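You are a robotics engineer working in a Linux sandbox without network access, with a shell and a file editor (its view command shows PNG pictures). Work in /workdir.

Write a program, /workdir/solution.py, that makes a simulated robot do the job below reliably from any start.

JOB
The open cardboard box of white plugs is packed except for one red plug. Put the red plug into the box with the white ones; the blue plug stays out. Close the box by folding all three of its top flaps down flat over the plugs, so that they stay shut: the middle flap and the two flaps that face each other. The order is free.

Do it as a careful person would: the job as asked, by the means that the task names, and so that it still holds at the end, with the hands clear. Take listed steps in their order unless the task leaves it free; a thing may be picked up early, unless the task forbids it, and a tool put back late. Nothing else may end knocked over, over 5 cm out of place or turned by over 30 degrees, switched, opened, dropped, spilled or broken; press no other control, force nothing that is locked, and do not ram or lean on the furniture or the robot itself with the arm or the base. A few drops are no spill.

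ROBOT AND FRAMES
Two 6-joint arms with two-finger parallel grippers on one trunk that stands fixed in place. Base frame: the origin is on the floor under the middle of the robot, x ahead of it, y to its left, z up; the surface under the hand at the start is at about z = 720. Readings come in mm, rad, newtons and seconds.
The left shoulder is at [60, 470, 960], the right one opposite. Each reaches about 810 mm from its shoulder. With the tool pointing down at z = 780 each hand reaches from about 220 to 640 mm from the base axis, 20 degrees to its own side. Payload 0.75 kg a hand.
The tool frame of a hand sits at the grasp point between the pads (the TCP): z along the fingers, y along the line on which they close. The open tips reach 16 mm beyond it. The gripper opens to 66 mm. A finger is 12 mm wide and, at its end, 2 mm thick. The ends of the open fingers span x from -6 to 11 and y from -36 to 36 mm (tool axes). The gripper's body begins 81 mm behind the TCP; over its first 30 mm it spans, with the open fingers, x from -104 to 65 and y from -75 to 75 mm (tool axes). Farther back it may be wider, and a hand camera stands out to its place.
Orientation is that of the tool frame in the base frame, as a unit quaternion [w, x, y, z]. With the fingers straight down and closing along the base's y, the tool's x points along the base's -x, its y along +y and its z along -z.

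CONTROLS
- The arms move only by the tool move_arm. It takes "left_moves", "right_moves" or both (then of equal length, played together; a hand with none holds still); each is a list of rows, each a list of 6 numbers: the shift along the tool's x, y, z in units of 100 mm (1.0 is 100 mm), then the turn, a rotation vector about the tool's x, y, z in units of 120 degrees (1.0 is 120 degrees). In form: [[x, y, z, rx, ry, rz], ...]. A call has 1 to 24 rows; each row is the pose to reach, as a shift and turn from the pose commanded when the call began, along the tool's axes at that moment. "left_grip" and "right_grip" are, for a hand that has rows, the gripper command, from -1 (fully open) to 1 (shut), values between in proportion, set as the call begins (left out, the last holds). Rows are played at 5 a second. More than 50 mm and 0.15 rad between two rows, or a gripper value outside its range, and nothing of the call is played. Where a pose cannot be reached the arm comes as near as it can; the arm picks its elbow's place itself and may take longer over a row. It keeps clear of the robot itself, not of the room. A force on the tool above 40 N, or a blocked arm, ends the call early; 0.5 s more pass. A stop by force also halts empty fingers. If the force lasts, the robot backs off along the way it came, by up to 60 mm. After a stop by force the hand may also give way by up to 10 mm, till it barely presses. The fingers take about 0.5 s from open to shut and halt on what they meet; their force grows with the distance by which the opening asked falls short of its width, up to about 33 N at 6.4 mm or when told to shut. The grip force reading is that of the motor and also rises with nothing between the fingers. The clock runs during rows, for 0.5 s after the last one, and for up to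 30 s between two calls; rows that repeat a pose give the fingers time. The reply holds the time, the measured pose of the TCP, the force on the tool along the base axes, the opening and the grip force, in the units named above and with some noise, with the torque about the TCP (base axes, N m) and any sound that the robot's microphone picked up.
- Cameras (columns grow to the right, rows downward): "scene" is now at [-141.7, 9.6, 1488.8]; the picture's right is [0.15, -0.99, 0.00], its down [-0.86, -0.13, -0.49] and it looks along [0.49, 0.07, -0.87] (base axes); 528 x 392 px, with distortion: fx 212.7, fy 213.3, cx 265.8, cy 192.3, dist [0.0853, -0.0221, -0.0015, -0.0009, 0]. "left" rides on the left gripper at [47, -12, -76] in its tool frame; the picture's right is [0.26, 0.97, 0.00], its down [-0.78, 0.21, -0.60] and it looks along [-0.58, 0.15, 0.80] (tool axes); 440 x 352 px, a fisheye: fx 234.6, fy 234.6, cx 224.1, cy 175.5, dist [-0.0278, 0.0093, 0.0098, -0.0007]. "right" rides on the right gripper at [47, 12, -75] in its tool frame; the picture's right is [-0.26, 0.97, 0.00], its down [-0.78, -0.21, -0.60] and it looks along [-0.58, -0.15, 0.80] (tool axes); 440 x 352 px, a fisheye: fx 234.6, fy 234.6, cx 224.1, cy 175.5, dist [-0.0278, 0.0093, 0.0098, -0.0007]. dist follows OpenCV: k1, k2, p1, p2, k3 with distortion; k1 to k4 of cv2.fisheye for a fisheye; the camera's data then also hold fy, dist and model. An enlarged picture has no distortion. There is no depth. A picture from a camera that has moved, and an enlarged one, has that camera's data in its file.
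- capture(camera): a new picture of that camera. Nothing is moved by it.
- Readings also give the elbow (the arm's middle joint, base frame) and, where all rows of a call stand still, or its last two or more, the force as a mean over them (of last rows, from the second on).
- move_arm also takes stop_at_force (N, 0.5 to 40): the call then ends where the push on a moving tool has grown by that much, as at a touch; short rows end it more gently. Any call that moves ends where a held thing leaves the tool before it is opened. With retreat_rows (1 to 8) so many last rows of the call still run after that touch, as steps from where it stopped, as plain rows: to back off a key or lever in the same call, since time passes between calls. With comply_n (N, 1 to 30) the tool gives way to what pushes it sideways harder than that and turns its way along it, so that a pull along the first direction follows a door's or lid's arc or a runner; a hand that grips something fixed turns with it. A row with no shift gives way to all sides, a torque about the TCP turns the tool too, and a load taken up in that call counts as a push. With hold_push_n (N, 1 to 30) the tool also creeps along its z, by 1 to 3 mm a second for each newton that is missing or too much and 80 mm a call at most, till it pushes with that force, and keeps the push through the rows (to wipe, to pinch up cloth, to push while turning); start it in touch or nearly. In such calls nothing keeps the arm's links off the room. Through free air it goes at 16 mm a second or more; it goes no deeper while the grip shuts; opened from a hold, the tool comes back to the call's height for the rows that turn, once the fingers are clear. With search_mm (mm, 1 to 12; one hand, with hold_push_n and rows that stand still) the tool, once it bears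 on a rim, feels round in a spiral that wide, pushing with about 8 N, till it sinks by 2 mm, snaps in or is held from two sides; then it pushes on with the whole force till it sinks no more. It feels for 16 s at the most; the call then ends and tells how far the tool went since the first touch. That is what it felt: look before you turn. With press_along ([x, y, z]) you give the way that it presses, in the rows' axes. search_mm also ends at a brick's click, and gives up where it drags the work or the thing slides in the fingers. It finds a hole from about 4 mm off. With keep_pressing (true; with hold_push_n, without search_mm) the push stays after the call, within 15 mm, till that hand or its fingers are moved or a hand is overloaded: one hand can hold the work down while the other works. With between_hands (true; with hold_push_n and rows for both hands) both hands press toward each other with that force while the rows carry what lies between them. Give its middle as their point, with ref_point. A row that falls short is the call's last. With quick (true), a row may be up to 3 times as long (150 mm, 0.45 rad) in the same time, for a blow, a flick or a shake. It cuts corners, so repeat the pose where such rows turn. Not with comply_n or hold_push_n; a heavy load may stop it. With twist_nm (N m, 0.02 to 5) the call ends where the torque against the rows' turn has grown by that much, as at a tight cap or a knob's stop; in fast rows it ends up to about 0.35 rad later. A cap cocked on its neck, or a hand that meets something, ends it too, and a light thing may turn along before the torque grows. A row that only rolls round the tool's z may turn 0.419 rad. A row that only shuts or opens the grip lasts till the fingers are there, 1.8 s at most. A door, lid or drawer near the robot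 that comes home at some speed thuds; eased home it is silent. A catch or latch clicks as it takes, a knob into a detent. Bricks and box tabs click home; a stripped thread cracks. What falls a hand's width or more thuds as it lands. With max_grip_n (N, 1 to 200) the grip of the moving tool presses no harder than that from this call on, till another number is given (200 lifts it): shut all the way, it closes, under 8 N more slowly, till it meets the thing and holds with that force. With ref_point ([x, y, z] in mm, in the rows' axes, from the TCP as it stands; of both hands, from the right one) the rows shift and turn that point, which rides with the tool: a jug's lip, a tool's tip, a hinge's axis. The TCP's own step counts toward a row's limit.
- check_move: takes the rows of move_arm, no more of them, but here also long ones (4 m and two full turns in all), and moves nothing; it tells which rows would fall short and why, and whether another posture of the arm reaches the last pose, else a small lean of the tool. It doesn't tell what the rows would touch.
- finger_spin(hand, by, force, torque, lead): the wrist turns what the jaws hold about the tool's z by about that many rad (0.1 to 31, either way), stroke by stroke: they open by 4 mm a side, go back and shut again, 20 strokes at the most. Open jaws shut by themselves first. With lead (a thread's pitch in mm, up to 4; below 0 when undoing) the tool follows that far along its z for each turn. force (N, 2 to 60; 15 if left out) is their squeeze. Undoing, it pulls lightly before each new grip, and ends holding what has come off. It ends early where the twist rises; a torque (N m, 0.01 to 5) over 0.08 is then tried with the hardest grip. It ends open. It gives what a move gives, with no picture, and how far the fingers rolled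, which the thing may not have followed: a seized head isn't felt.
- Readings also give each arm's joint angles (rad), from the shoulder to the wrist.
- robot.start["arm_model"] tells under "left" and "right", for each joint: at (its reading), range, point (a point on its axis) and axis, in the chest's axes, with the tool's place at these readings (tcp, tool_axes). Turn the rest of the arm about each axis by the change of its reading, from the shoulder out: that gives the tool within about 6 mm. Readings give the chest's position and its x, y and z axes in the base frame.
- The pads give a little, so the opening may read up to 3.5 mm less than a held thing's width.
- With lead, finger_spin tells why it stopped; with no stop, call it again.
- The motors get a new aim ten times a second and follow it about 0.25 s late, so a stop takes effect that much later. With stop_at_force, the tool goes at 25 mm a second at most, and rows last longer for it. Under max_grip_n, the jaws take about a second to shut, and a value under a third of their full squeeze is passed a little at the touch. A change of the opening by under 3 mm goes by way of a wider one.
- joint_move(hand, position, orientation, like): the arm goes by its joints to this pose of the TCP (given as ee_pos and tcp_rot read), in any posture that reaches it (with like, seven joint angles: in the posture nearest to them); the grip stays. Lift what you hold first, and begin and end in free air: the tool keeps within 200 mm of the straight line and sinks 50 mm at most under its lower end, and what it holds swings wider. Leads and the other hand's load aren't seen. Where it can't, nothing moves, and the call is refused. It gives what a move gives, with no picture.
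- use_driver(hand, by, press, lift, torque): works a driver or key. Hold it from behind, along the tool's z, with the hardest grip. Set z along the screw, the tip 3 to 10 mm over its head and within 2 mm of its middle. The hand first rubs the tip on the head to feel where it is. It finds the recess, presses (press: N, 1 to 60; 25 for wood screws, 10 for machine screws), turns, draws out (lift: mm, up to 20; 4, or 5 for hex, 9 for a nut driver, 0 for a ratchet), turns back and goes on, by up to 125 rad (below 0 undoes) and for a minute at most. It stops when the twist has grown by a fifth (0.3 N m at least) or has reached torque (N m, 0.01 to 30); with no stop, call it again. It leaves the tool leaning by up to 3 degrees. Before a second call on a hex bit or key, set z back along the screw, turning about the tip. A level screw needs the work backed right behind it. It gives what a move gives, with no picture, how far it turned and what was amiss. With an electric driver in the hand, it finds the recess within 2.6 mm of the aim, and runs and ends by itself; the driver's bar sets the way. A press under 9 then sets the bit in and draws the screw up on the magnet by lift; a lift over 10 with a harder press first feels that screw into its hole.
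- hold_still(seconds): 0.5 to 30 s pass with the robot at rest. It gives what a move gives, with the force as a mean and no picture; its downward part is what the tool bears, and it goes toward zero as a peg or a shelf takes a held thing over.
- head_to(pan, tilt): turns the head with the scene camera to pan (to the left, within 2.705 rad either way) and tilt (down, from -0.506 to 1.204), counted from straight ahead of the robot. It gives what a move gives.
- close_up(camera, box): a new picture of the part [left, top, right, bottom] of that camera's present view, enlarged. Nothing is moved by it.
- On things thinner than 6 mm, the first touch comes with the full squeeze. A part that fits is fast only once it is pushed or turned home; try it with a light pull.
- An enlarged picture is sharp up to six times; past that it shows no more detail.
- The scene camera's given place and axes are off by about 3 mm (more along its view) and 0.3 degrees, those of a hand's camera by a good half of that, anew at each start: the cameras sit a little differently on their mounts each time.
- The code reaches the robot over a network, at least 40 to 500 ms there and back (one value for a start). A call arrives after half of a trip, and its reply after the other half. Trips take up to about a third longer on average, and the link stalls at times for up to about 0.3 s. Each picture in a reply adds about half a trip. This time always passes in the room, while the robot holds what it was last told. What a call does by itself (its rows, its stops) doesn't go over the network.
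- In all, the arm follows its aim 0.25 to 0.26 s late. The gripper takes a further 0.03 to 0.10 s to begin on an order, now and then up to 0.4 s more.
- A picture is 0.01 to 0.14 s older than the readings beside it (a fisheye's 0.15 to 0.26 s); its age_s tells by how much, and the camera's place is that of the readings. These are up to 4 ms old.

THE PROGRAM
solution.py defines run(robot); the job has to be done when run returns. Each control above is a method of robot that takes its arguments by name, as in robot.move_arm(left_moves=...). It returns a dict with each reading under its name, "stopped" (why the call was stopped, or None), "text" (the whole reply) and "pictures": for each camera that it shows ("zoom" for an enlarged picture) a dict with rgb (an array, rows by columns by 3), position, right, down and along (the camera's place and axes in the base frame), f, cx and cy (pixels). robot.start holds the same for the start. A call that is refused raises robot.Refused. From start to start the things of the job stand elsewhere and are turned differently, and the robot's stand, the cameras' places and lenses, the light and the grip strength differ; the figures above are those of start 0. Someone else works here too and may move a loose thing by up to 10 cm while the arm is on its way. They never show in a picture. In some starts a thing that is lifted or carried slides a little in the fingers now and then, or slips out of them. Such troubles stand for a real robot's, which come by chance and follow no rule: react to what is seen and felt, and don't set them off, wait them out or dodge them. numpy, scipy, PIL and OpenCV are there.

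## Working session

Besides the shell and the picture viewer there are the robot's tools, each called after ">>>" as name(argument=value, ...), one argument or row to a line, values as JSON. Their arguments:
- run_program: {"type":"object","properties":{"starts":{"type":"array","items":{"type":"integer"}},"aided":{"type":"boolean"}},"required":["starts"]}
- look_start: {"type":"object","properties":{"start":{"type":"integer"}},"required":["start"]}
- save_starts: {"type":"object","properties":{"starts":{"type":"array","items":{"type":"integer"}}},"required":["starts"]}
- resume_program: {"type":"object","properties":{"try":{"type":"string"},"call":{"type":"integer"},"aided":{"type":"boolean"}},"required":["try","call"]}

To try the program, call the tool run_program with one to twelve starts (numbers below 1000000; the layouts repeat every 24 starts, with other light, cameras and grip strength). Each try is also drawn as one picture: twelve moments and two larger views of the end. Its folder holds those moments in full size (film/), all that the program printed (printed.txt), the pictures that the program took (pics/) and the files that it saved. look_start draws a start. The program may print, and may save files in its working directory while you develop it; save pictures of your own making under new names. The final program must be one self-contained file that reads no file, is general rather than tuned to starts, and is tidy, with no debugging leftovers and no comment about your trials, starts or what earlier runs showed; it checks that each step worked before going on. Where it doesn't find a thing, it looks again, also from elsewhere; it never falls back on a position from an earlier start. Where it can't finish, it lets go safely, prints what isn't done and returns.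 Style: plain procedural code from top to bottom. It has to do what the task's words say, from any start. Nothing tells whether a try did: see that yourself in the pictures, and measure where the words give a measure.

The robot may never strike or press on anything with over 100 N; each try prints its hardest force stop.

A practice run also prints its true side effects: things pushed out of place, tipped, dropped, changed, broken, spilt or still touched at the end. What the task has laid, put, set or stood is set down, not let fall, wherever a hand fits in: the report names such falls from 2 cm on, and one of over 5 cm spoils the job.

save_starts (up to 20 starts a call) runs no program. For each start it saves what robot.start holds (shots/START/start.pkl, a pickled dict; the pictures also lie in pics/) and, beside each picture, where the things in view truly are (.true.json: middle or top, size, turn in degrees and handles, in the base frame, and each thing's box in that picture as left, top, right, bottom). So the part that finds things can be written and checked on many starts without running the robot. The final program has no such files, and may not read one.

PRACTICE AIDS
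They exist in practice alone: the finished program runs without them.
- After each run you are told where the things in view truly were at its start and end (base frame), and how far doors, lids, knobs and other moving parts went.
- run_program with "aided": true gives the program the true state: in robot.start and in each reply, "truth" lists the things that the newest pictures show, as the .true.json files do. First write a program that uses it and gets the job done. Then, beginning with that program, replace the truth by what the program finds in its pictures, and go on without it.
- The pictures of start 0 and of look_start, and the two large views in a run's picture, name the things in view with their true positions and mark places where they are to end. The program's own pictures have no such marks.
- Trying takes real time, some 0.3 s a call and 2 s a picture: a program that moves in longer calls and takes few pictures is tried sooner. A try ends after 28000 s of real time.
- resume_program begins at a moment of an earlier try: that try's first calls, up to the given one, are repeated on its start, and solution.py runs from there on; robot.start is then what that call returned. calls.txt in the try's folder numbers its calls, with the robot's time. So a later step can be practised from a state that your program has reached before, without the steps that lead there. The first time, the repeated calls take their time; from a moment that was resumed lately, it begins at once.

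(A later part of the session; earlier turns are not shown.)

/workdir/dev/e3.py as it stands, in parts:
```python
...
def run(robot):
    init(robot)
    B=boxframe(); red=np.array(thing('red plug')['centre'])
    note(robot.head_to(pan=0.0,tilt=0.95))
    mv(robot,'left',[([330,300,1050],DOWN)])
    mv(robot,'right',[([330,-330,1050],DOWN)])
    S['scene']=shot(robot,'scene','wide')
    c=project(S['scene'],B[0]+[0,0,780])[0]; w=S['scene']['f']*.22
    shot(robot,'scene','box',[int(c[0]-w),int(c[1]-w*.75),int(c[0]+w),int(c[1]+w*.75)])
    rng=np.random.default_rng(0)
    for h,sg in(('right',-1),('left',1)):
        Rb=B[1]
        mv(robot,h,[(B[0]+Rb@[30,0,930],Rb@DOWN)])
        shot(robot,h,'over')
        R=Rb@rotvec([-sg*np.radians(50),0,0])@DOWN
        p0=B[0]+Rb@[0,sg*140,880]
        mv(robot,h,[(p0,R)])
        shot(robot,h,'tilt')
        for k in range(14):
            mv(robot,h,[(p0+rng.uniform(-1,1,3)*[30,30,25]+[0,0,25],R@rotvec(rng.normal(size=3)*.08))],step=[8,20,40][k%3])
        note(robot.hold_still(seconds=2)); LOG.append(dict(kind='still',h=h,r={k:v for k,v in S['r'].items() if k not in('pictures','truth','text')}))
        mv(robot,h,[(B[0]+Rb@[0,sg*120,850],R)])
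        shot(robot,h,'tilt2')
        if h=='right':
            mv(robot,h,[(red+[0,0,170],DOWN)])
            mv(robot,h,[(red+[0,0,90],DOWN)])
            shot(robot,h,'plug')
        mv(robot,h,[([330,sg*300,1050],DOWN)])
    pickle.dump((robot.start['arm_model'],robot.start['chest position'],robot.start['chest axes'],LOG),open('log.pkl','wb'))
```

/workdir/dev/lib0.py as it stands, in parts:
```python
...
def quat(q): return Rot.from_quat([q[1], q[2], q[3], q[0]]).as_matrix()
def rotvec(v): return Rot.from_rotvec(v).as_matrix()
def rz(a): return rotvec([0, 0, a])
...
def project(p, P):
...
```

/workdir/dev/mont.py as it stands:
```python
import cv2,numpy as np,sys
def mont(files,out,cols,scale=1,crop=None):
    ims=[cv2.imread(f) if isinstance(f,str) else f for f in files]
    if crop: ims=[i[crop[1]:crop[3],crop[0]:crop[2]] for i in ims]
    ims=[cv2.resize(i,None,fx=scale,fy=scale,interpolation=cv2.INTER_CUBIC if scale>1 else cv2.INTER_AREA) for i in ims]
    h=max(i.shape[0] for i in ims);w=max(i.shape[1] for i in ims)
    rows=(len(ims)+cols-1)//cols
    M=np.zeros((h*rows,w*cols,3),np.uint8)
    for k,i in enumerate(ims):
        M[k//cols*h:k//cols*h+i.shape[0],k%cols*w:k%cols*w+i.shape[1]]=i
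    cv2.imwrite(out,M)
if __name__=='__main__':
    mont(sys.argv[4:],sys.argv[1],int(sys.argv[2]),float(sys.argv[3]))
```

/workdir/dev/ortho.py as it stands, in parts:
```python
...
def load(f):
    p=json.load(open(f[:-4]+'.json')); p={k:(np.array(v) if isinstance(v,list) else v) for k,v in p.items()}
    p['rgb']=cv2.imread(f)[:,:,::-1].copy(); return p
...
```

```bash
cd /workdir; python3 - <<'E'
import pickle,sys,numpy as np
sys.path.insert(0,'dev')
from mont import mont
ims=[]
for s in (0,7,18):
    L=pickle.load(open(f'runs/007_start{s}/log.pkl','rb'))[3]
    P=[e for e in L if e['kind']=='pic' and e['tag']!='wide']
    ims+=[e['pic']['rgb'][:,:,::-1].copy() for e in P] if s!=18 else [P[0]['pic']['rgb'][:,:,::-1].copy()]
mont(ims[:16],'dev/m.png',4,0.85)
E
cat > dev/fric.py <<'E'
import pickle,sys,numpy as np
sys.path.insert(0,'dev')
from lib0 import *
def fk(m,chest,q):
    R=np.eye(3);t=np.zeros(3);ax=[];pt=[]
    for a,p,d in zip(m['axis'],m['point'],np.array(q)-m['at']):
        a=np.array(a);p=np.array(p)
        ax.append(R@a);pt.append(R@p+t)
        Rj=rotvec(a*d);t=R@(p-Rj@p)+t;R=R@Rj
    tcp=R@m['tcp']+t
    J=np.array([[*np.cross(a,tcp-p),*a] for a,p in zip(ax,pt)]).T
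    return tcp+chest,R@np.array(m['tool_axes']).T,J
if __name__=='__main__':
  np.set_printoptions(precision=1)
  for s in map(int,sys.argv[1:]):
    am,cp,ca,L=pickle.load(open(f'runs/007_start{s}/log.pkl','rb'))
    for h in ('right','left'):
        q0=np.array(am[h]['at']);D=[];E=[];FE=[]
        for e in L:
            if e['kind']=='pic' or e['h']!=h: continue
            q=np.array(e['r'][h+'_joint angles']);p,R,J=fk(am[h],cp,q)
            pm=np.array(e['r'][h+'_ee_pos']);Rm=quat(e['r'][h+'_tcp_rot'])
            if e['kind']=='move':cmd=e['cmd']
            d=np.r_[pm-cmd[0],Rot.from_matrix(Rm@cmd[1].T).as_rotvec()]
            dq=np.linalg.pinv(J)@d
            FE.append(p-pm)
            if s==0 and h=='right':print(e.get('step'),'moved',np.delete(q-q0,2)*1000,'lag',np.delete(dq,2)*1000,'err',d[:3])
            D.append(np.delete(q-q0,2));E.append(np.delete(dq,2))
            q0=q
        D=np.array(D);E=np.array(E)*1000
        print(s,h,'fk err',np.abs(FE).max(0))
        print('   + ',np.array([E[D[:,j]>.01,j].mean() for j in range(6)]),np.array([E[D[:,j]>.01,j].std() for j in range(6)]))
        print('   - ',np.array([E[D[:,j]<-.01,j].mean() for j in range(6)]),np.array([E[D[:,j]<-.01,j].std() for j in range(6)]))
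E
python3 dev/fric.py 0 7 18
```

```text
40 moved [-443.4 -558.3  648.1    5.7  -98.7 -443.4] lag [ 1.9 13.7 -5.6 10.  -2.   1.3] err [ 1.3  3.6 -2.5]
40 moved [  515.  1191. -1509.    -7.   316.   817.] lag [ -27.7 -928.3 1805.8   -0.5 -873.   -60.1] err [ -3.8 -35.2  12.1]
40 moved [ -161.  -876.  2019.  1914. -1486. -1962.] lag [ -87.7  -78.3   80.9 -196.3   63.9  102.3] err [ -2.  -34.8   5.2]
8 moved [-30. -23.  19.  20. -10.  -2.] lag [ -97.5  -73.7   72.1 -218.6   79.1  124.5] err [ -0.7 -33.1   6.5]
20 moved [  51.   -9.   -8.  256.   21. -218.] lag [ -97.8  -80.   100.2 -233.    64.8  148.8] err [ -3.2 -40.   -0.1]
40 moved [-127.  -80.   15. -387.   38.  279.] lag [ -99.8  -72.3   63.4 -173.9   84.7   97.5] err [ -0.9 -32.5   6.3]
8 moved [ 165.   28.  -22. -294. -187.  428.] lag [ -99.8 -118.3   97.5 -108.7   94.4   19.3] err [ -0.3 -38.4  15.3]
20 moved [ -82.  -49.    0.  292.  126. -332.] lag [ -92.7  -80.    69.2 -196.6   77.7  113.8] err [ -0.4 -33.3   5.8]
40 moved [ -28.   91.  -35. -194.   35.  157.] lag [ -96.9 -104.7   88.3 -114.4   89.1   28.7] err [ -2.3 -37.   14.4]
8 moved [  171.   -37.  -128. -1059.  -134.  1290.] lag [ -77.9  -82.9  103.   242.    48.  -308.1] err [ -1.8 -38.2  -1.1]
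20 moved [ -226.    30.   119.  1071.   284. -1216.] lag [ -90.7  -93.9   53.6 -134.2   76.9   50.7] err [  1.8 -31.1  18.4]
40 moved [ 195.  -46.   61.  486. -192. -431.] lag [ -94.6  -84.8   84.3 -245.6   68.5  160.5] err [  0.8 -35.5   4.9]
8 moved [ -44.  -47.   30. -402. -131.  256.] lag [ -96.5  -86.7   74.7 -227.3   91.5  139.9] err [  0.1 -32.6   7.6]
20 moved [-103.   74.   14.  241.  243. -300.] lag [-102.4 -103.    65.3 -205.3   70.3  109.8] err [  1.4 -32.3  18.3]
40 moved [ 131.   48.   -2.  496.   43. -311.] lag [ -96.8 -110.8  105.1 -206.2   42.5  116.3] err [ -1.5 -39.5  11.9]
8 moved [  -75.     4.  -211. -1096.   -20.   890.] lag [ -77.6 -104.2   99.5   -7.4   77.3  -59.4] err [ -4.1 -36.1  13.6]
20 moved [ -42.  -28.  -42. -487.  -30.  510.] lag [ -79.6  -69.7   91.1   65.6   73.3 -141. ] err [ -6.  -36.4  -1.1]
None moved [-1. -2. -2. -7. -2.  4.] lag [ -81.1  -72.    88.7   62.5   71.2 -139.7] err [ -4.4 -36.5   0.5]
40 moved [   61.   142.   138.  1256.   -63. -1194.] lag [ -93.3 -111.1   85.3 -222.4   55.   125.9] err [  2.7 -35.1  20.8]
40 moved [ -283.   225.  -838. -2089.   878.  1391.] lag [-59.8 -77.4  87.1  17.7 -20.5 -91.7] err [ -0.9 -30.4  11.9]
40 moved [   0.  113.   70.   -5. -188.    2.] lag [-61.3 -74.8  67.7  17.2  -7.6 -93.6] err [  4.  -28.9  18. ]
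40 moved [-124. -736.  286.    2.  483. -121.] lag [-118.5  -16.9   11.3   12.4   25.2 -144.7] err [  6.9 -34.5   2. ]
0 right fk err [1.  0.6 1.1]
   +  [ -84.  -191.4   59.4 -206.5  -36.2  -41.6] [ 23.9 260.9  28.4  29.9 280.7 126.9]
   -  [-84.4 -63.2 338.9 -38.3  56.2  78.5] [ 28.4  31.9 598.9 140.7  33.4  86.4]
0 left fk err [0.5 0.7 0.7]
   +  [ -5.5 -10.7  -7.1   3.   -3.8  -6. ] [3.1 4.  3.9 4.6 5.8 6.7]
   -  [ 4.  19.8 11.4 11.5  7.   1.1] [ 2.7 10.5  5.7  5.3  4.6  3.1]
7 right fk err [0.5 0.5 0.9]
   +  [ -75.9 -266.    72.8  -62.4 -149.1  -50.4] [ 18.  481.3  25.7  27.1 540.1  34.6]
   -  [-76.8 -67.  572.5  -2.9  45.1  -7.2] [  26.    25.  1144.    34.7   27.7   38.2]
7 left fk err [0.7 0.6 0.7]
   +  [ -3.8 -16.9  -5.2  -3.6  -5.8  -1.9] [3.6 2.6 4.  4.  5.3 5.2]
   -  [ 5.4  8.2 10.9  5.5  4.4  1.6] [ 2.1 14.1  7.4  5.1  6.   3.5]
18 right fk err [0.5 0.9 0.9]
   +  [ -67.1 -268.9  153.1    6.1 -133.   -50.1] [ 12.6 327.6  61.5   5.6 332.3  30.1]
   -  [-61.8 -97.  452.4  19.8 -10.6 -48.7] [ 22.9  42.9 658.4   3.8  17.6  21.2]
18 left fk err [0.7 0.9 1. ]
   +  [ -4.9 -15.6 -10.4 -23.1  -9.3 -14.3] [ 3.7  5.3  7.5 22.8  5.8 10.4]
   -  [ 3.3 20.8 15.7 16.3 -0.6 12.9] [ 4.7  4.6  8.8 12.3  7.6 16.4]
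```

View /workdir/dev/m.png

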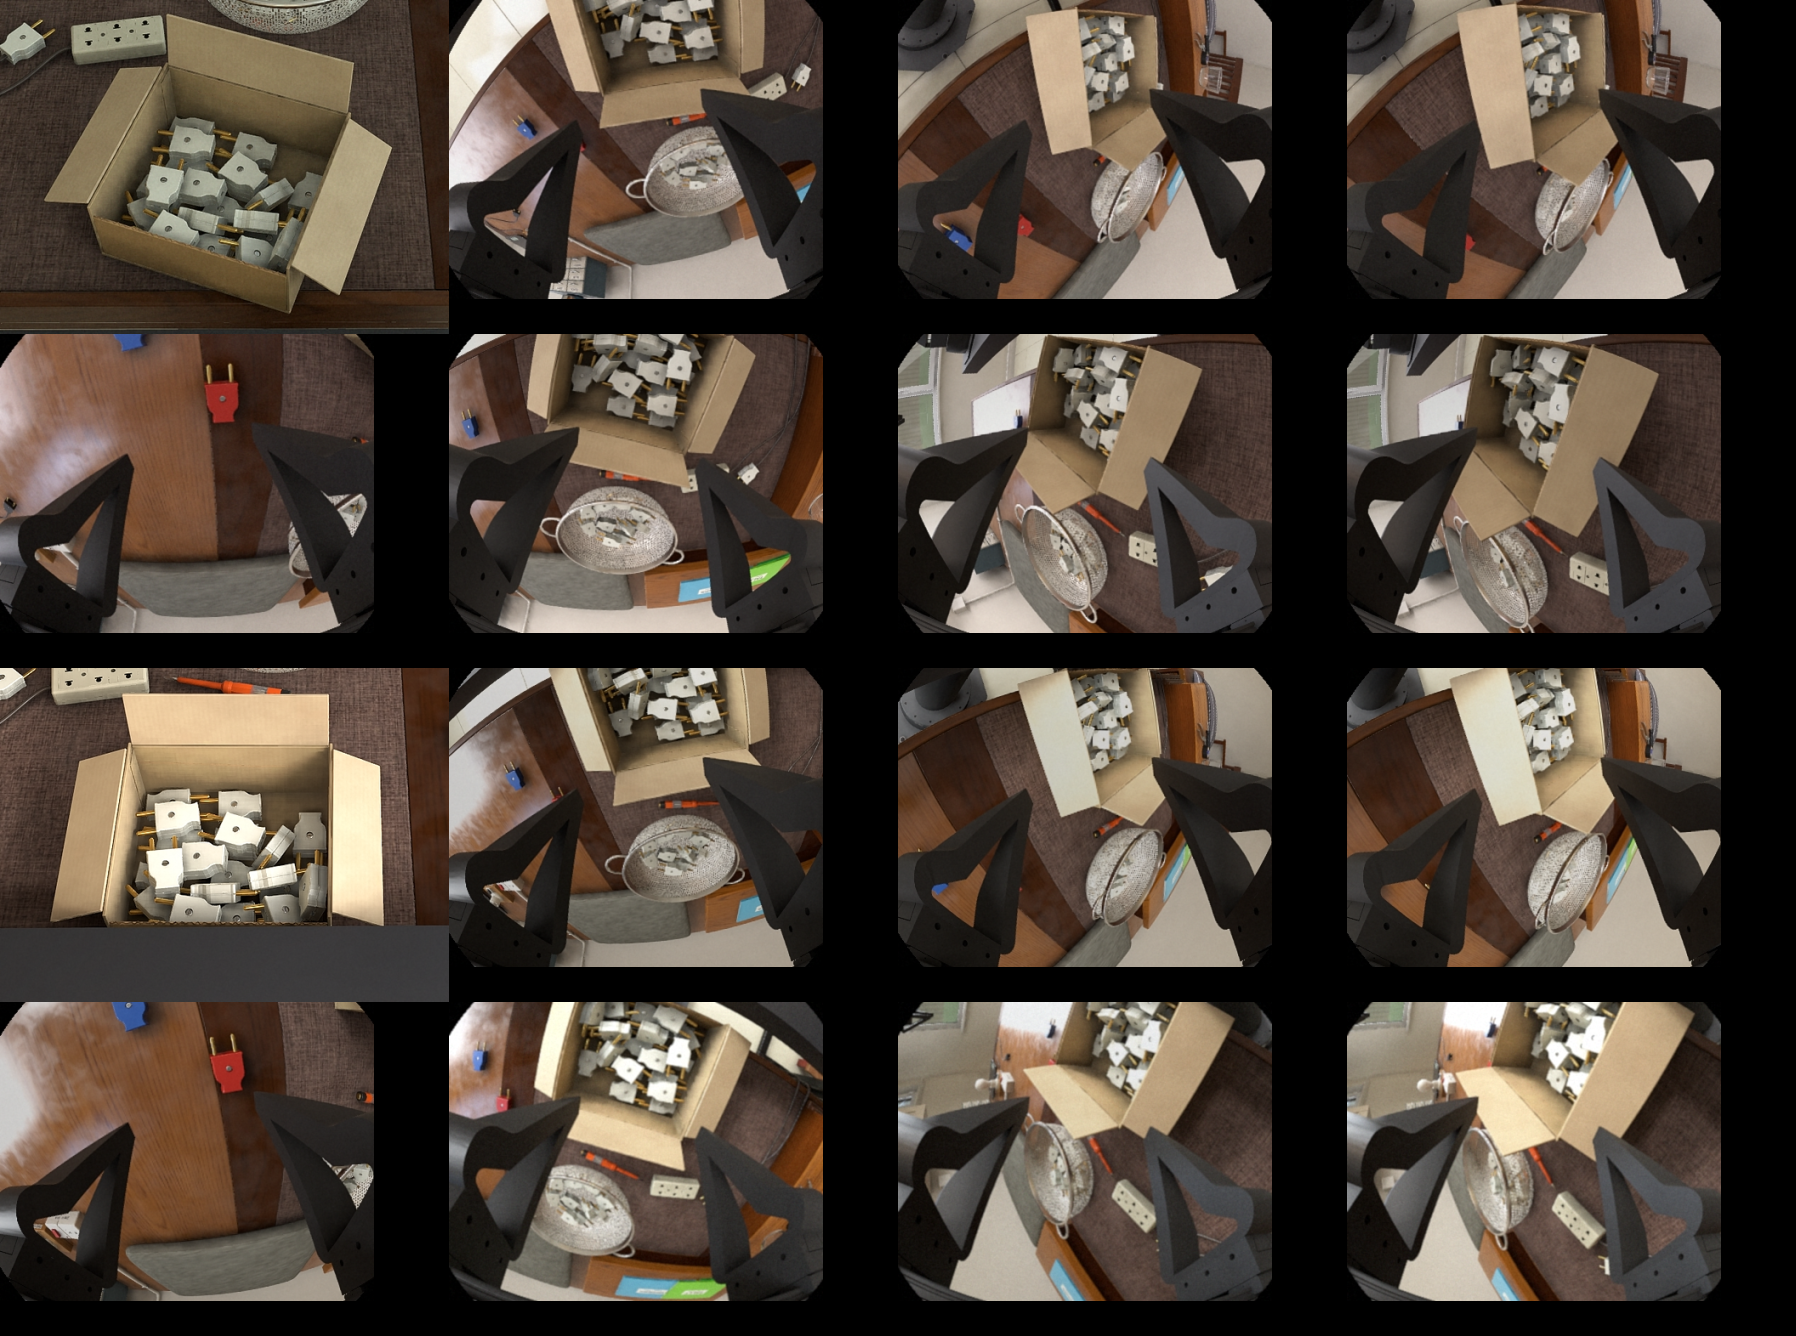

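```bash
cd /workdir; cat > dev/geo.py <<'E'
import pickle,sys,numpy as np,cv2
sys.path.insert(0,'dev')
from lib0 import *
from mont import mont
def frame(truth):
    T={x['name']:x for x in truth}
    b=T['cardboard box'];ax=T.get('back box flap')
    return np.array([*b['centre'][:2],0.]),rz(np.radians(b['yaw']+90))
def segs(ang=(100,204.3,212.3),Lb=54,Ls=47,wb=84,ws=78):
    E=[]
    def rect(P): E.extend([(P[i],P[(i+1)%4]) for i in range(4)])
    c=[(80,86),(-80,86),(-80,-86),(80,-86)]
    rect([np.array([*p,798.]) for p in c]);rect([np.array([*p,720.]) for p in c])
    for p in c:E.append((np.array([*p,720.]),np.array([*p,798.])))
    for o,hz,hd,L,w,a in [((1,0,0),797,79,Lb,wb,ang[0]),((0,1,0),799,86,Ls,ws,ang[1]),((0,-1,0),799,86,Ls,ws,ang[2])]:
        o=np.array(o,float);t=np.cross([0,0,1],o);h=o*hd+[0,0,hz];a=np.radians(a);d=(-np.cos(a)*o+[0,0,np.sin(a)])*L
        rect([h-t*w,h+t*w,h+t*w+d,h-t*w+d])
    return E
if __name__=='__main__':
    ims=[]
    for s in (0,18):
        L=pickle.load(open(f'runs/007_start{s}/log.pkl','rb'))[3]
        e=[e for e in L if e['kind']=='pic' and e['tag']=='box'][0];p=e['pic']
        c,R=frame(e['truth'])
        im=cv2.resize(p['rgb'][:,:,::-1],None,fx=1.9,fy=1.9,interpolation=cv2.INTER_CUBIC)
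        for a,b in segs():
            uv=(project(p,[c+R@a,c+R@b])+.5)*1.9-.5
            cv2.line(im,tuple((uv[0]*16).astype(int)),tuple((uv[1]*16).astype(int)),(255,0,0),1,cv2.LINE_AA,4)
        ims.append(im)
    mont(ims,'dev/m.png',2)
    for e in L[:5]:
        if e['kind']=='move':print([ (k,v) for k,v in e['r'].items() if not k.startswith(('left_','right_','chest'))])
    np.set_printoptions(precision=0)
    from fric import fk
    am,cp,ca,L=pickle.load(open(f'runs/007_start0/log.pkl','rb'));h='left';q0=np.array(am[h]['at'])
    for e in L:
        if e['kind']=='pic' or e['h']!=h: continue
        q=np.array(e['r'][h+'_joint angles']);p,R,J=fk(am[h],cp,q)
        pm=np.array(e['r'][h+'_ee_pos']);Rm=quat(e['r'][h+'_tcp_rot'])
        if e['kind']=='move':cmd=e['cmd']
        dq=np.linalg.pinv(J)@np.r_[pm-cmd[0],Rot.from_matrix(Rm@cmd[1].T).as_rotvec()]
        print(e.get('step'),np.delete(q-q0,2)*1000,np.delete(dq,2)*1000,pm-cmd[0],round(e['r']['time']));q0=q
E
python3 dev/geo.py
```

```text
[('stopped', None), ('time', 2.6), ("left joints allow a turn about the tool's z of", [3.491, -2.443]), ('head pan, tilt', [0.0, 0.948])]
[('stopped', None), ('time', 4.4), ("right joints allow a turn about the tool's z of", [2.443, -3.491]), ('head pan, tilt', [0.0, 0.948])]
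[('stopped', None), ('time', 7.1), ('right hand out of reach, approached as far as the arm can', 'row 9 (row 9: the arm is stretched; short by 5.0 mm and 0.0 rad)'), ("right joints allow a turn about the tool's z of", [2.443, -3.491]), ('head pan, tilt', [0.0, 0.948])]
40 [-476. -267.  424.    3. -155. -480.] [ 4. 14. -7.  2.  7. -0.] [ 0. -2. -3.] 3
40 [ 357.  751. -702.    2.  -66.   35.] [ -5. -15.  12.   4.  -1.   1.] [-0.  3.  4.] 49
40 [ -576.  -205.   800.  1004.  -335. -1181.] [ 10.  -8. -11.  -3.  -4.   5.] [ 2. -4.  5.] 52
8 [-49. -19.  -4. -18. 141. -67.] [ 4. 30.  8. 11. -2. -1.] [ -4.  -1. -12.] 54
20 [-75.  89. -17. 103. -19.  -7.] [ 4. -6.  8.  4. 10. -2.] [-4. -2.  2.] 55
40 [  78. -274.  192.  -92. -166.  210.] [ -3.  25.  -7.  22.  10. -15.] [ 1. -2. -4.] 57
8 [  -5.  215. -271. -150.  164.   70.] [  2. -10.  16.  14.  -2. -12.] [-4. -1.  2.] 59
20 [  19. -135.  259.  214. -113. -252.] [-2. 23. -3. 10.  6. -2.] [-0. -1. -6.] 60
40 [  26.  110. -342. -218.  190.  204.] [ -5. -17.  21.  12.  -7.  -7.] [-2.  1.  3.] 62
8 [ -3. -47. 186. 187. -96.  13.] [  4.  27. -11.  -2.   9.   1.] [-1. -2. -8.] 63
20 [  12.  126. -127.  -44.  -35.  -48.] [ -2. -13.  12.   6.   8.   5.] [-3.  1.  4.] 65
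40 [-40.  14. -37. -47. 119. -38.] [-0. -7.  8. 10.  1.  3.] [-1. -1.  2.] 66
8 [  78.   -7.  -94. -202.  -42.  187.] [ -6.  34.   5.  14.  11. -11.] [ -4.   2. -14.] 67
20 [-111.  -82.  344.  298. -126. -213.] [ 3. 24. -3.  3.  5. -4.] [-2. -1. -8.] 69
40 [106. -33.  16. -10. -56.   5.] [ -8.  21.  -2.  10.   9. -11.] [ 0.  1. -6.] 70
8 [ -21.   49. -262.  -40.  124.  180.] [ 4. -6.  3.  1.  2.  4.] [-2. -1.  2.] 73
20 [ -77.  -96.  180.  -55.  -21. -314.] [  3.  29. -13.  11.   6.   3.] [ 1. -3. -7.] 74
None [-3. -4.  6. -1. -1. -4.] [-0. 26. -7. 11.  6.  1.] [ 0. -2. -7.] 77
40 [  98.  159.    0.  139. -116.    6.] [ -8. -12.  12.   6.  13.  -9.] [-2.  3.  4.] 78
40 [  171.  -614.  -101. -1057.   431.  1206.] [-12.  13.  18.  17. -15. -10.] [ 0.  0. -9.] 82
```

View /workdir/dev/m.png

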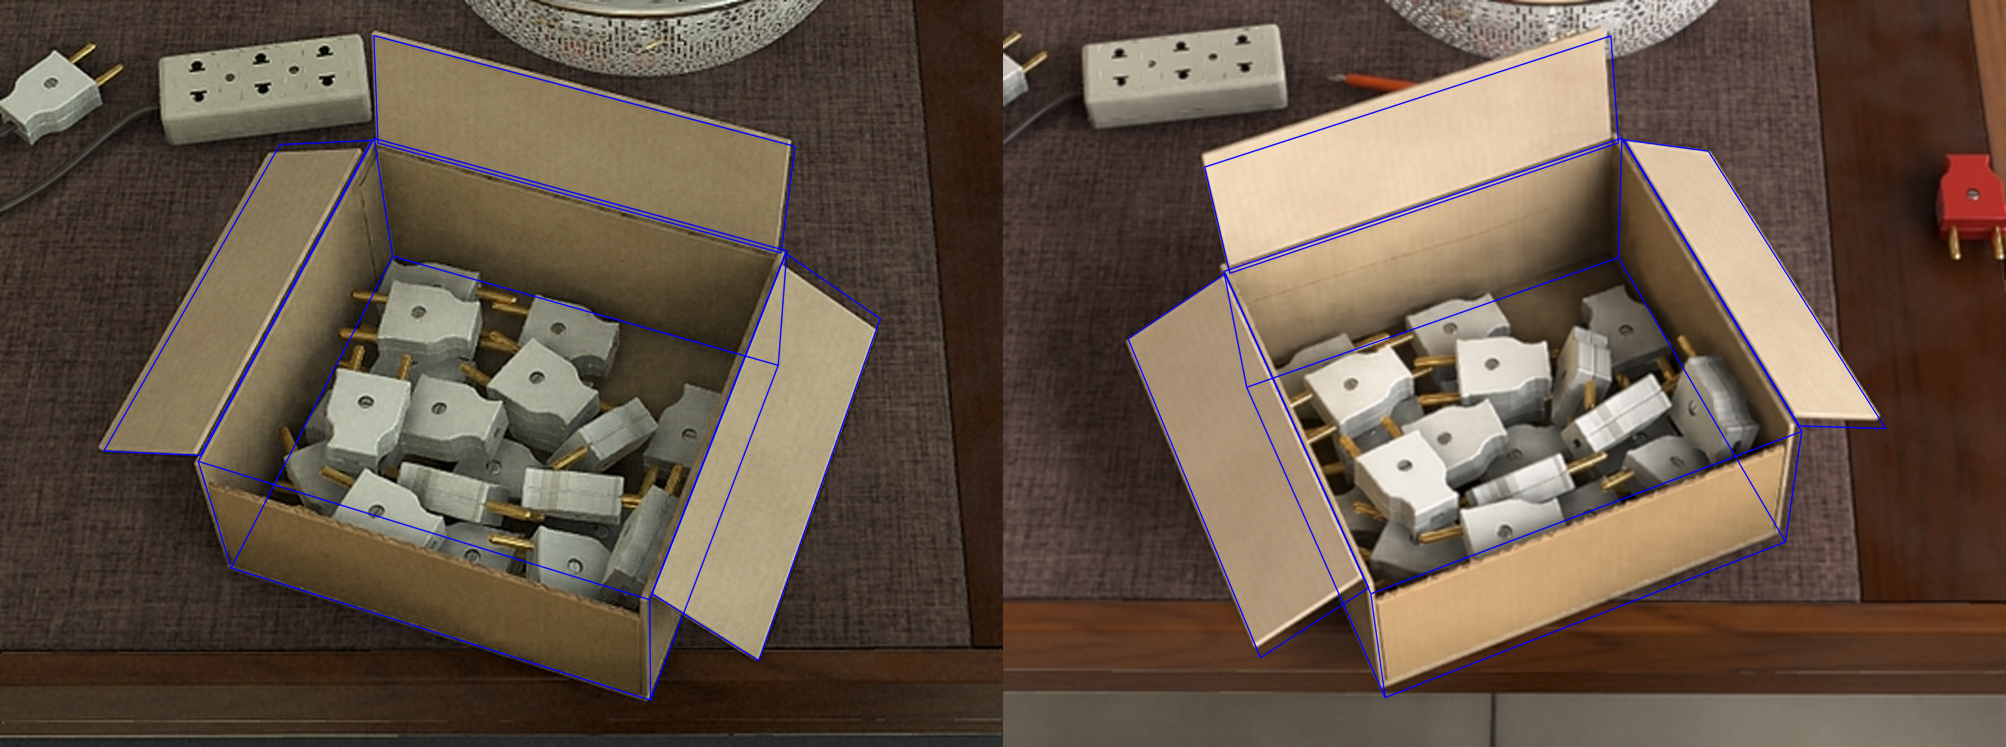

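```bash
cd /workdir; cat > dev/vis.py <<'E'
import numpy as np, cv2
from scipy.spatial.transform import Rotation
UP = np.array([0.0, 0.0, 1.0])
TABLE = 720.0
HALF_DEPTH, HALF_WIDTH, RIM, FRONT_RIM = 80.0, 86.0, 798.0, 790.0
FLAPS = {  # outward direction, hinge distance, hinge height, length, half width
    'middle': (np.array([1.0, 0, 0]), 79.0, 797.0, 55.0, 84.0),
    'left': (np.array([0, 1.0, 0]), 86.0, 799.0, 47.0, 76.5),
    'right': (np.array([0, -1.0, 0]), 86.0, 799.0, 47.0, 76.5),
}
BINS = 12

def project(pic, points):
    d = points - pic['position']
    x, y, z = d @ pic['right'], d @ pic['down'], d @ pic['along']
    if pic.get('model') == 'fisheye':
        r = np.hypot(x, y) + 1e-9
        t = np.arctan2(r, z)
        k = t * np.polyval([*pic['dist'][::-1], 1], t * t) / r
        x, y = x * k, y * k
    else:
        x, y = x / np.maximum(z, 1), y / np.maximum(z, 1)
        if pic.get('model') == 'radial':
            k1, k2, p1, p2, k3 = pic['dist']
            r2 = x * x + y * y
            k = np.polyval([k3, k2, k1, 1], r2)
            x, y = x * k + 2 * p1 * x * y + p2 * (r2 + 2 * x * x), y * k + p1 * (r2 + 2 * y * y) + 2 * p2 * x * y
    return np.stack([x * pic['f'] + pic['cx'], y * pic.get('fy', pic['f']) + pic['cy']], -1)

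def edge_distances(rgb, thr=0.10):
    image = np.log(rgb.astype(np.float32) + 25)
    rows, cols = np.mgrid[:rgb.shape[0], :rgb.shape[1]].astype(np.float32)
    gy, gx = np.mgrid[-9:10, -9:10]
    normals = [(float(np.cos(a)), float(np.sin(a))) for a in np.arange(BINS) * np.pi / BINS]
    contrast = []
    for c, s in normals:
        across, along = gx * c + gy * s, gy * c - gx * s
        kernel = across * np.exp(-across ** 2 / 2.9 - along ** 2 / 32)
        contrast.append(np.linalg.norm(cv2.filter2D(image, -1, 2 * kernel / np.abs(kernel).sum()), axis=2))
    strongest = np.max(contrast, axis=0)
    maps = []
    for (c, s), m in zip(normals, contrast):
        ahead = cv2.remap(m, cols + c, rows + s, cv2.INTER_LINEAR)
        behind = cv2.remap(m, cols - c, rows - s, cv2.INTER_LINEAR)
        edge = (m > thr) & (m >= ahead) & (m >= behind) & (m > 0.85 * strongest)
        maps.append(cv2.distanceTransform((~edge).astype(np.uint8), cv2.DIST_L2, 3))
    return np.array(maps)

def box_faces(angles):
    """corner, side, side of each face"""
    a, b = HALF_DEPTH, HALF_WIDTH
    faces = []
    for (out, reach, height, length, half), angle in zip(FLAPS.values(), np.radians(angles)):
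        along = np.cross(UP, out)
        faces.append([out * reach + UP * height - along * half, along * 2 * half, length * (np.sin(angle) * UP - np.cos(angle) * out)])
    faces += [[(-a, -b, TABLE), (0, 2 * b, 0), UP * (FRONT_RIM - TABLE)], [(a, -b, TABLE), (0, 2 * b, 0), UP * (RIM - TABLE)],
              [(-a, b, TABLE), (2 * a, 0, 0), UP * (RIM - TABLE)], [(-a, -b, TABLE), (2 * a, 0, 0), UP * (RIM - TABLE)]]
    return np.array(faces, float)

def box_outline(angles, eye, spacing=8):
    faces = box_faces(angles)
    points, ways, owner = [], [], []
    for i, (corner, a, b) in enumerate(faces):
        if i < 3:
            lines = [(corner, a), (corner + b, a), (corner, b), (corner + a, b)]
        else:
            middle = corner + a / 2 - UP * TABLE
            lines = [(corner + b, a)] if i == 3 else []
            if (eye - corner) @ middle > 0:
                lines += [(corner, a), (corner, b), (corner + a, b)]
        for start, way in lines:
            length = np.linalg.norm(way)
            n = int(length / spacing * (1.5 if length < 60 else 1))
            points += [start + way * (k + 0.5) / n for k in range(n)]
            ways += [way / length] * n
            owner += [i] * n
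    points, ways, owner = np.array(points), np.array(ways), np.array(owner)
    seen = np.ones(len(points), bool)
    rays = eye - points
    for corner, a, b in faces:
        normal = np.cross(a, b)
        t = ((corner - points) @ normal) / (rays @ normal + 1e-9)
        hit = points + rays * t[:, None] - corner
        u, v = hit @ a / (a @ a), hit @ b / (b @ b)
        seen &= ~((t * np.linalg.norm(rays, axis=1) > 1) & (t < 1) & (u > 0) & (u < 1) & (v > 0) & (v < 1))
    return points[seen], ways[seen], owner[seen]

def edge_support(pic, edges, points, ways, slack):
    at = project(pic, points)
    step = project(pic, points + ways) - at
    k = np.rint(np.arctan2(step[..., 0], -step[..., 1]) * BINS / np.pi).astype(int) % BINS
    col, row = np.rint(at[..., 0]).astype(int), np.rint(at[..., 1]).astype(int)
    h, w = edges.shape[1:]
    inside = (col >= 2) & (col < w - 2) & (row >= 2) & (row < h - 2)
    d = edges[k, row.clip(0, h - 1), col.clip(0, w - 1)]
    return np.where(inside, np.exp(-0.5 * (d / slack) ** 2), 0.2)

def turn_z(a):
    return Rotation.from_rotvec(np.multiply.outer(a, UP)).as_matrix()

def climb(score, mean, spread, slacks, count=300, seed=0):
    rng = np.random.default_rng(seed)
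    cov = np.diag(np.square(spread))
    for slack in slacks:
        tries = rng.multivariate_normal(mean, cov, count)
        tries[0] = mean
        best = tries[np.argsort(-score(tries, slack))[:count // 8]]
        cov = 0.3 * cov + 0.7 * (best - mean).T @ (best - mean) / len(best)
        mean = best.mean(0)
    return mean, score(mean[None], slacks[-1])[0]

def fit_hand(pic, edges, tcp, box, angles, seed=0):
    """true = tcp + shift + Re (read - tcp)"""
    centre, axes = np.array([box[0], box[1], 0]), turn_z(box[2])
    points, ways, _ = box_outline(angles, (pic['position'] - centre) @ axes)
    points, ways = points @ axes.T + centre, ways @ axes.T
    spread = np.array([7, 7, 7, 0.05, 0.05, 0.05])
    def score(tries, slack):
        turn = Rotation.from_rotvec(tries[:, 3:]).as_matrix()
        seen = (points - tcp - tries[:, None, :3]) @ turn + tcp
        return edge_support(pic, edges, seen, ways @ turn, slack).mean(1) - 0.002 * ((tries / spread) ** 2).sum(1)
    return climb(score, np.zeros(6), spread, np.geomspace(8, 1.3, 22), seed=seed)

def draw(pic, points, scale=1):
    im = cv2.resize(pic['rgb'][:, :, ::-1], None, fx=scale, fy=scale, interpolation=cv2.INTER_CUBIC)
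    for u in (project(pic, points) + .5) * scale - .5:
        if np.abs(u).max() < 5000: cv2.circle(im, tuple((u * 16).astype(int)), 16, (255, 0, 0), -1, cv2.LINE_AA, 4)
    return im
E
cat > dev/t1.py <<'E'
import pickle,sys,time
sys.path.insert(0,'dev')
from vis import *
from mont import mont
np.set_printoptions(precision=1,suppress=True,linewidth=200)
ims=[]
for s in (0,7,18):
    L=pickle.load(open(f'runs/007_start{s}/log.pkl','rb'))[3]
    for e in L:
        if e['kind']!='pic' or e['cam']=='scene' or e['tag']=='plug':
            if e['kind']=='pic' and e['tag']=='box':
                b=[x for x in e['truth'] if x['name']=='cardboard box'][0]; box=[*b['centre'][:2],np.radians(b['yaw']+90)]
            continue
        pic=e['pic'];t=time.time();ed=edge_distances(pic['rgb']);tcp=np.array(e['r'][e['cam']+'_ee_pos']);ang=(100,204.3,212.3)
        res=[fit_hand(pic,ed,tcp,box,ang,k) for k in range(3)]
        m,sc=max(res,key=lambda r:r[1])
        print(s,e['cam'],e['tag'],tcp,m[:3],np.degrees(m[3:]),'%.2f'%sc,'| others',[('%.2f'%r[1],round(float(np.linalg.norm(r[0][:3]-m[:3])),1)) for r in res],'%.1f'%(time.time()-t))
        c,ax=np.array([box[0],box[1],0]),turn_z(box[2])
        P=box_outline(ang,(pic['position']-c)@ax)[0]@ax.T+c
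        ims.append(draw(pic,(P-tcp-m[:3])@Rotation.from_rotvec(m[3:]).as_matrix()+tcp))
        if len(ims)in(2,13): ims.append(cv2.cvtColor(((ed.min(0)==0)*255).astype(np.uint8),cv2.COLOR_GRAY2BGR))
mont(ims[:4]+ims[10:14],'dev/m.png',4)
E
python3 dev/t1.py
```

```text
0 right over [372.6  14.  942.1] [-3.6  4.1 -1.9] [-3.3 -5.9  2.1] 0.58 | others [('0.56', 2.5), ('0.57', 1.7), ('0.58', 0.0)] 0.9
0 right tilt [ 300.4 -108.2  885.2] [-11.2   9.4  -0.6] [-3.2 -3.3  7.4] 0.65 | others [('0.64', 0.8), ('0.65', 0.0), ('0.64', 1.0)] 0.9
0 right tilt2 [311.6 -89.6 870.8] [-13.6  10.8   0.5] [-3.4 -3.2  7.6] 0.66 | others [('0.66', 0.2), ('0.66', 0.1), ('0.66', 0.0)] 1.0
0 left over [376.3  51.9 934.4] [ 0.3  5.7 -0.7] [ 2.3 -1.9  1.9] 0.61 | others [('0.60', 0.4), ('0.61', 0.0), ('0.59', 1.0)] 0.9
0 left tilt [395.3 187.  885. ] [-0.2  2.5 -0.5] [ 1.3  3.7 -2.2] 0.66 | others [('0.66', 0.0), ('0.66', 0.1), ('0.66', 0.1)] 0.8
0 left tilt2 [384.8 175.2 854.3] [0.5 1.2 2. ] [ 1.9  4.8 -2.3] 0.56 | others [('0.56', 0.0), ('0.55', 1.2), ('0.55', 1.4)] 0.8
7 right over [316.2  49.1 943.9] [-1.9 -4.2 -3.6] [-1.2 -1.9  0.5] 0.58 | others [('0.58', 0.0), ('0.58', 1.3), ('0.57', 0.6)] 0.9
7 right tilt [281.5 -88.1 883.7] [-1.   0.8  3.1] [-2.  -0.4  3.7] 0.65 | others [('0.65', 0.1), ('0.65', 0.0), ('0.65', 0.0)] 0.9
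7 right tilt2 [285.  -69.8 870.3] [1.5 0.5 4.9] [-1.9 -0.2  3.6] 0.63 | others [('0.62', 1.3), ('0.63', 0.0), ('0.62', 0.9)] 0.9
7 left over [312.2  90.8 934.1] [-10.4   6.5   7.7] [-1.8  3.8  3.7] 0.61 | others [('0.60', 0.1), ('0.61', 0.0), ('0.60', 0.1)] 0.9
7 left tilt [287.1 225.9 884.5] [0.9 0.6 1.4] [-5.8  8.8  1.7] 0.35 | others [('0.35', 0.0), ('0.32', 15.8), ('0.35', 1.9)] 0.8
7 left tilt2 [284.4 206.8 853.8] [ -9.5 -12.6 -10.9] [-6.3  1.2 -6.5] 0.30 | others [('0.29', 0.9), ('0.30', 0.0), ('0.30', 0.4)] 0.8
18 right over [403.2  -5.6 947.7] [-7.  -6.1  0.4] [ 3.3  6.3 12.9] 0.26 | others [('0.26', 0.0), ('0.23', 14.6), ('0.22', 17.4)] 0.9
18 right tilt [ 427.6 -145.   890.3] [ -4.7  -6.7 -23.4] [ 3.9 -0.1  9.4] 0.46 | others [('0.45', 6.4), ('0.45', 0.8), ('0.46', 0.0)] 1.0
18 right tilt2 [ 419.1 -127.3  869.7] [-9.4  2.9 -6. ] [-4.8 -3.2  8.8] 0.73 | others [('0.72', 0.1), ('0.72', 0.1), ('0.73', 0.0)] 1.0
18 left over [413.8  42.2 930.8] [-5.8 -5.   4.2] [-1.1 -1.   0.7] 0.60 | others [('0.60', 0.0), ('0.60', 0.2), ('0.60', 0.2)] 0.9
18 left tilt [331.9 151.2 872.7] [ 8.7  9.7 -0.6] [2.4 0.2 1.8] 0.60 | others [('0.58', 3.9), ('0.59', 4.2), ('0.60', 0.0)] 0.8
18 left tilt2 [336.8 136.6 850.7] [ 4.9 13.2  0.6] [1.6 1.3 2.9] 0.56 | others [('0.55', 1.5), ('0.55', 1.5), ('0.56', 0.0)] 0.8
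```

View /workdir/dev/m.png

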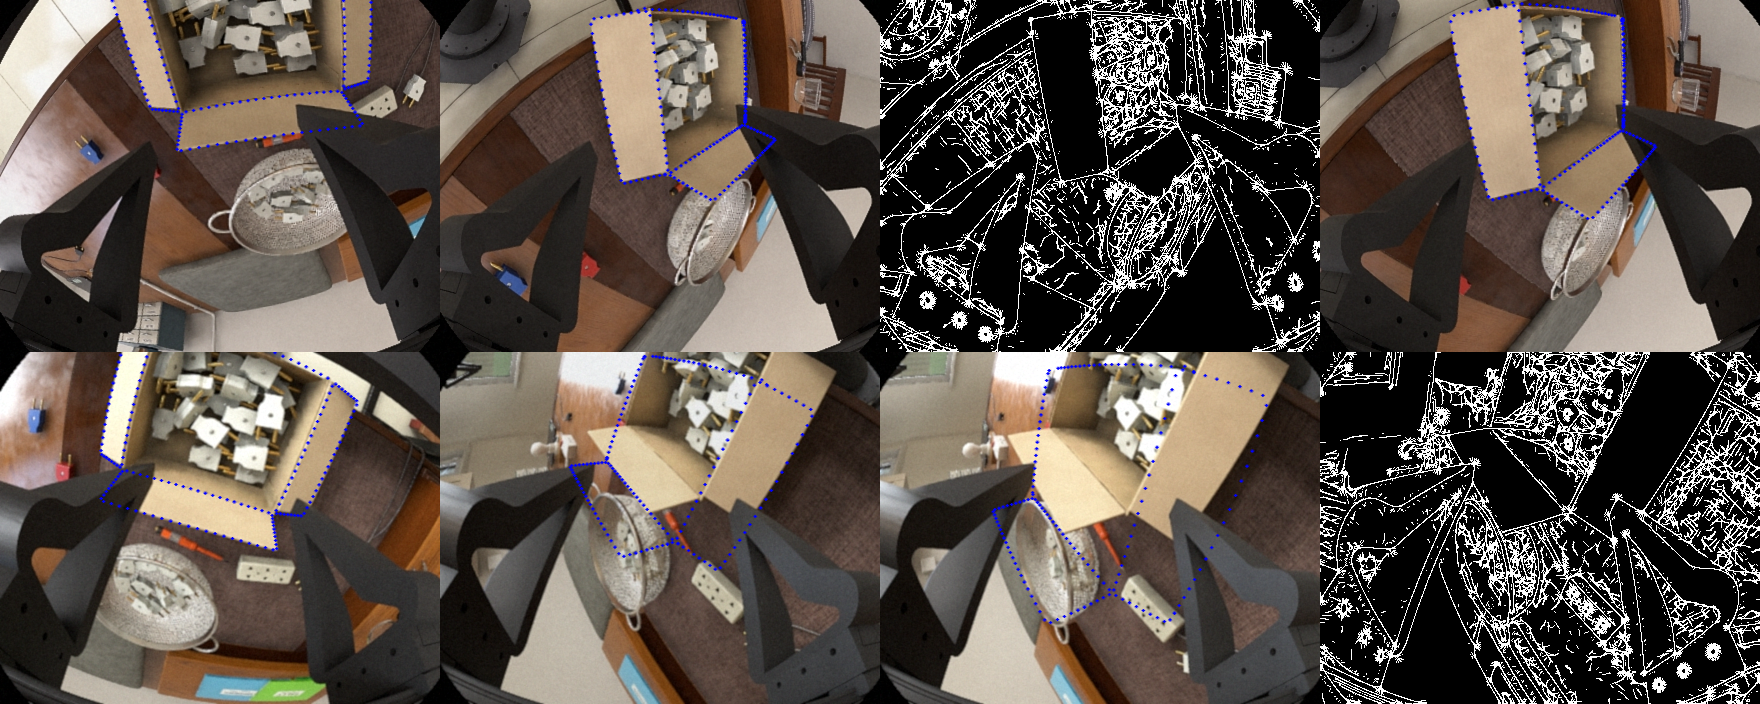

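```bash
cd /workdir; cat > dev/col.py <<'E'
import pickle,sys,json
sys.path.insert(0,'dev')
from vis import *
np.set_printoptions(precision=2,suppress=True,linewidth=200)
A={k:[] for k in ['back','left','right','wood','mat','red','blue','strip','white']}
for s in range(40):
    p=pickle.load(open(f'shots/{s}/start.pkl','rb'))['pictures']['scene']
    T={x['name']:x for x in json.load(open(f'shots/{s}/pics/000_scene.true.json'))['things']}
    r=np.array(T['red plug']['centre']) if 'red plug' in T else None
    if r is None: continue
    pts={k:np.array(T[k+' box flap']['centre']) for k in('back','left','right') if k+' box flap' in T}
    pts.update(wood=r+[-40,-130,-7],mat=r+[-100,450,-7],strip=r+[-100,30,-7])
    for k,P in pts.items():
        u=project(p,P).round().astype(int);c=np.median(p['rgb'][u[1]-1:u[1]+2,u[0]-1:u[0]+2].reshape(-1,3),0)+5
        A[k].append([np.log(c[0]/c[1]),np.log(c[1]/c[2]),c[1]])
    b=T['red plug']['box'];px=p['rgb'][b[1]:b[3]+1,b[0]:b[2]+1].reshape(-1,3)+5.
    c=px[np.argsort(-px[:,0]/px[:,1])[6]];A['red'].append([np.log(c[0]/c[1]),np.log(c[1]/c[2]),c[1]])
    b=T['cardboard box']['box'];u=project(p,np.array(T['cardboard box']['centre'])).round().astype(int);px=p['rgb'][u[1]-5:u[1]+8,u[0]-10:u[0]+10].reshape(-1,3)+5.
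    c=np.median(px[np.argsort(-px[:,2])[:40]],0);A['white'].append([np.log(c[0]/c[1]),np.log(c[1]/c[2]),c[1]])
for k,v in A.items():
    if v: print(k,*np.percentile(v,[0,10,50,90,100],axis=0).T)
E
python3 dev/col.py
```

```text
back [-0.04  0.1   0.15  0.21  0.31] [0.1  0.16 0.22 0.3  0.37] [119.  141.9 172.  223.2 250. ]
left [0.05 0.12 0.17 0.21 0.29] [0.17 0.18 0.25 0.3  0.35] [105.  133.6 151.5 186.3 200. ]
right [-0.1   0.    0.11  0.16  0.19] [0.   0.05 0.16 0.22 0.26] [130.  175.6 204.  256.3 260. ]
wood [0.24 0.34 0.38 0.44 0.49] [0.25 0.29 0.36 0.46 0.55] [ 66.   87.7 100.  123.8 150. ]
mat [0.14 0.21 0.25 0.3  0.39] [0.   0.06 0.1  0.16 0.2 ] [ 41.   57.9  69.5  86.6 104. ]
red [0.96 1.03 1.11 1.22 1.52] [0.1  0.13 0.24 0.71 1.39] [18.  21.  48.5 64.  76. ]
strip [0.36 0.41 0.47 0.53 0.67] [0.22 0.25 0.32 0.43 0.57] [27.  36.9 43.5 55.  58. ]
white [-0.09 -0.01  0.02  0.06  0.13] [0.   0.01 0.05 0.11 0.14] [151.5  195.05 219.75 260.   260.  ]
```

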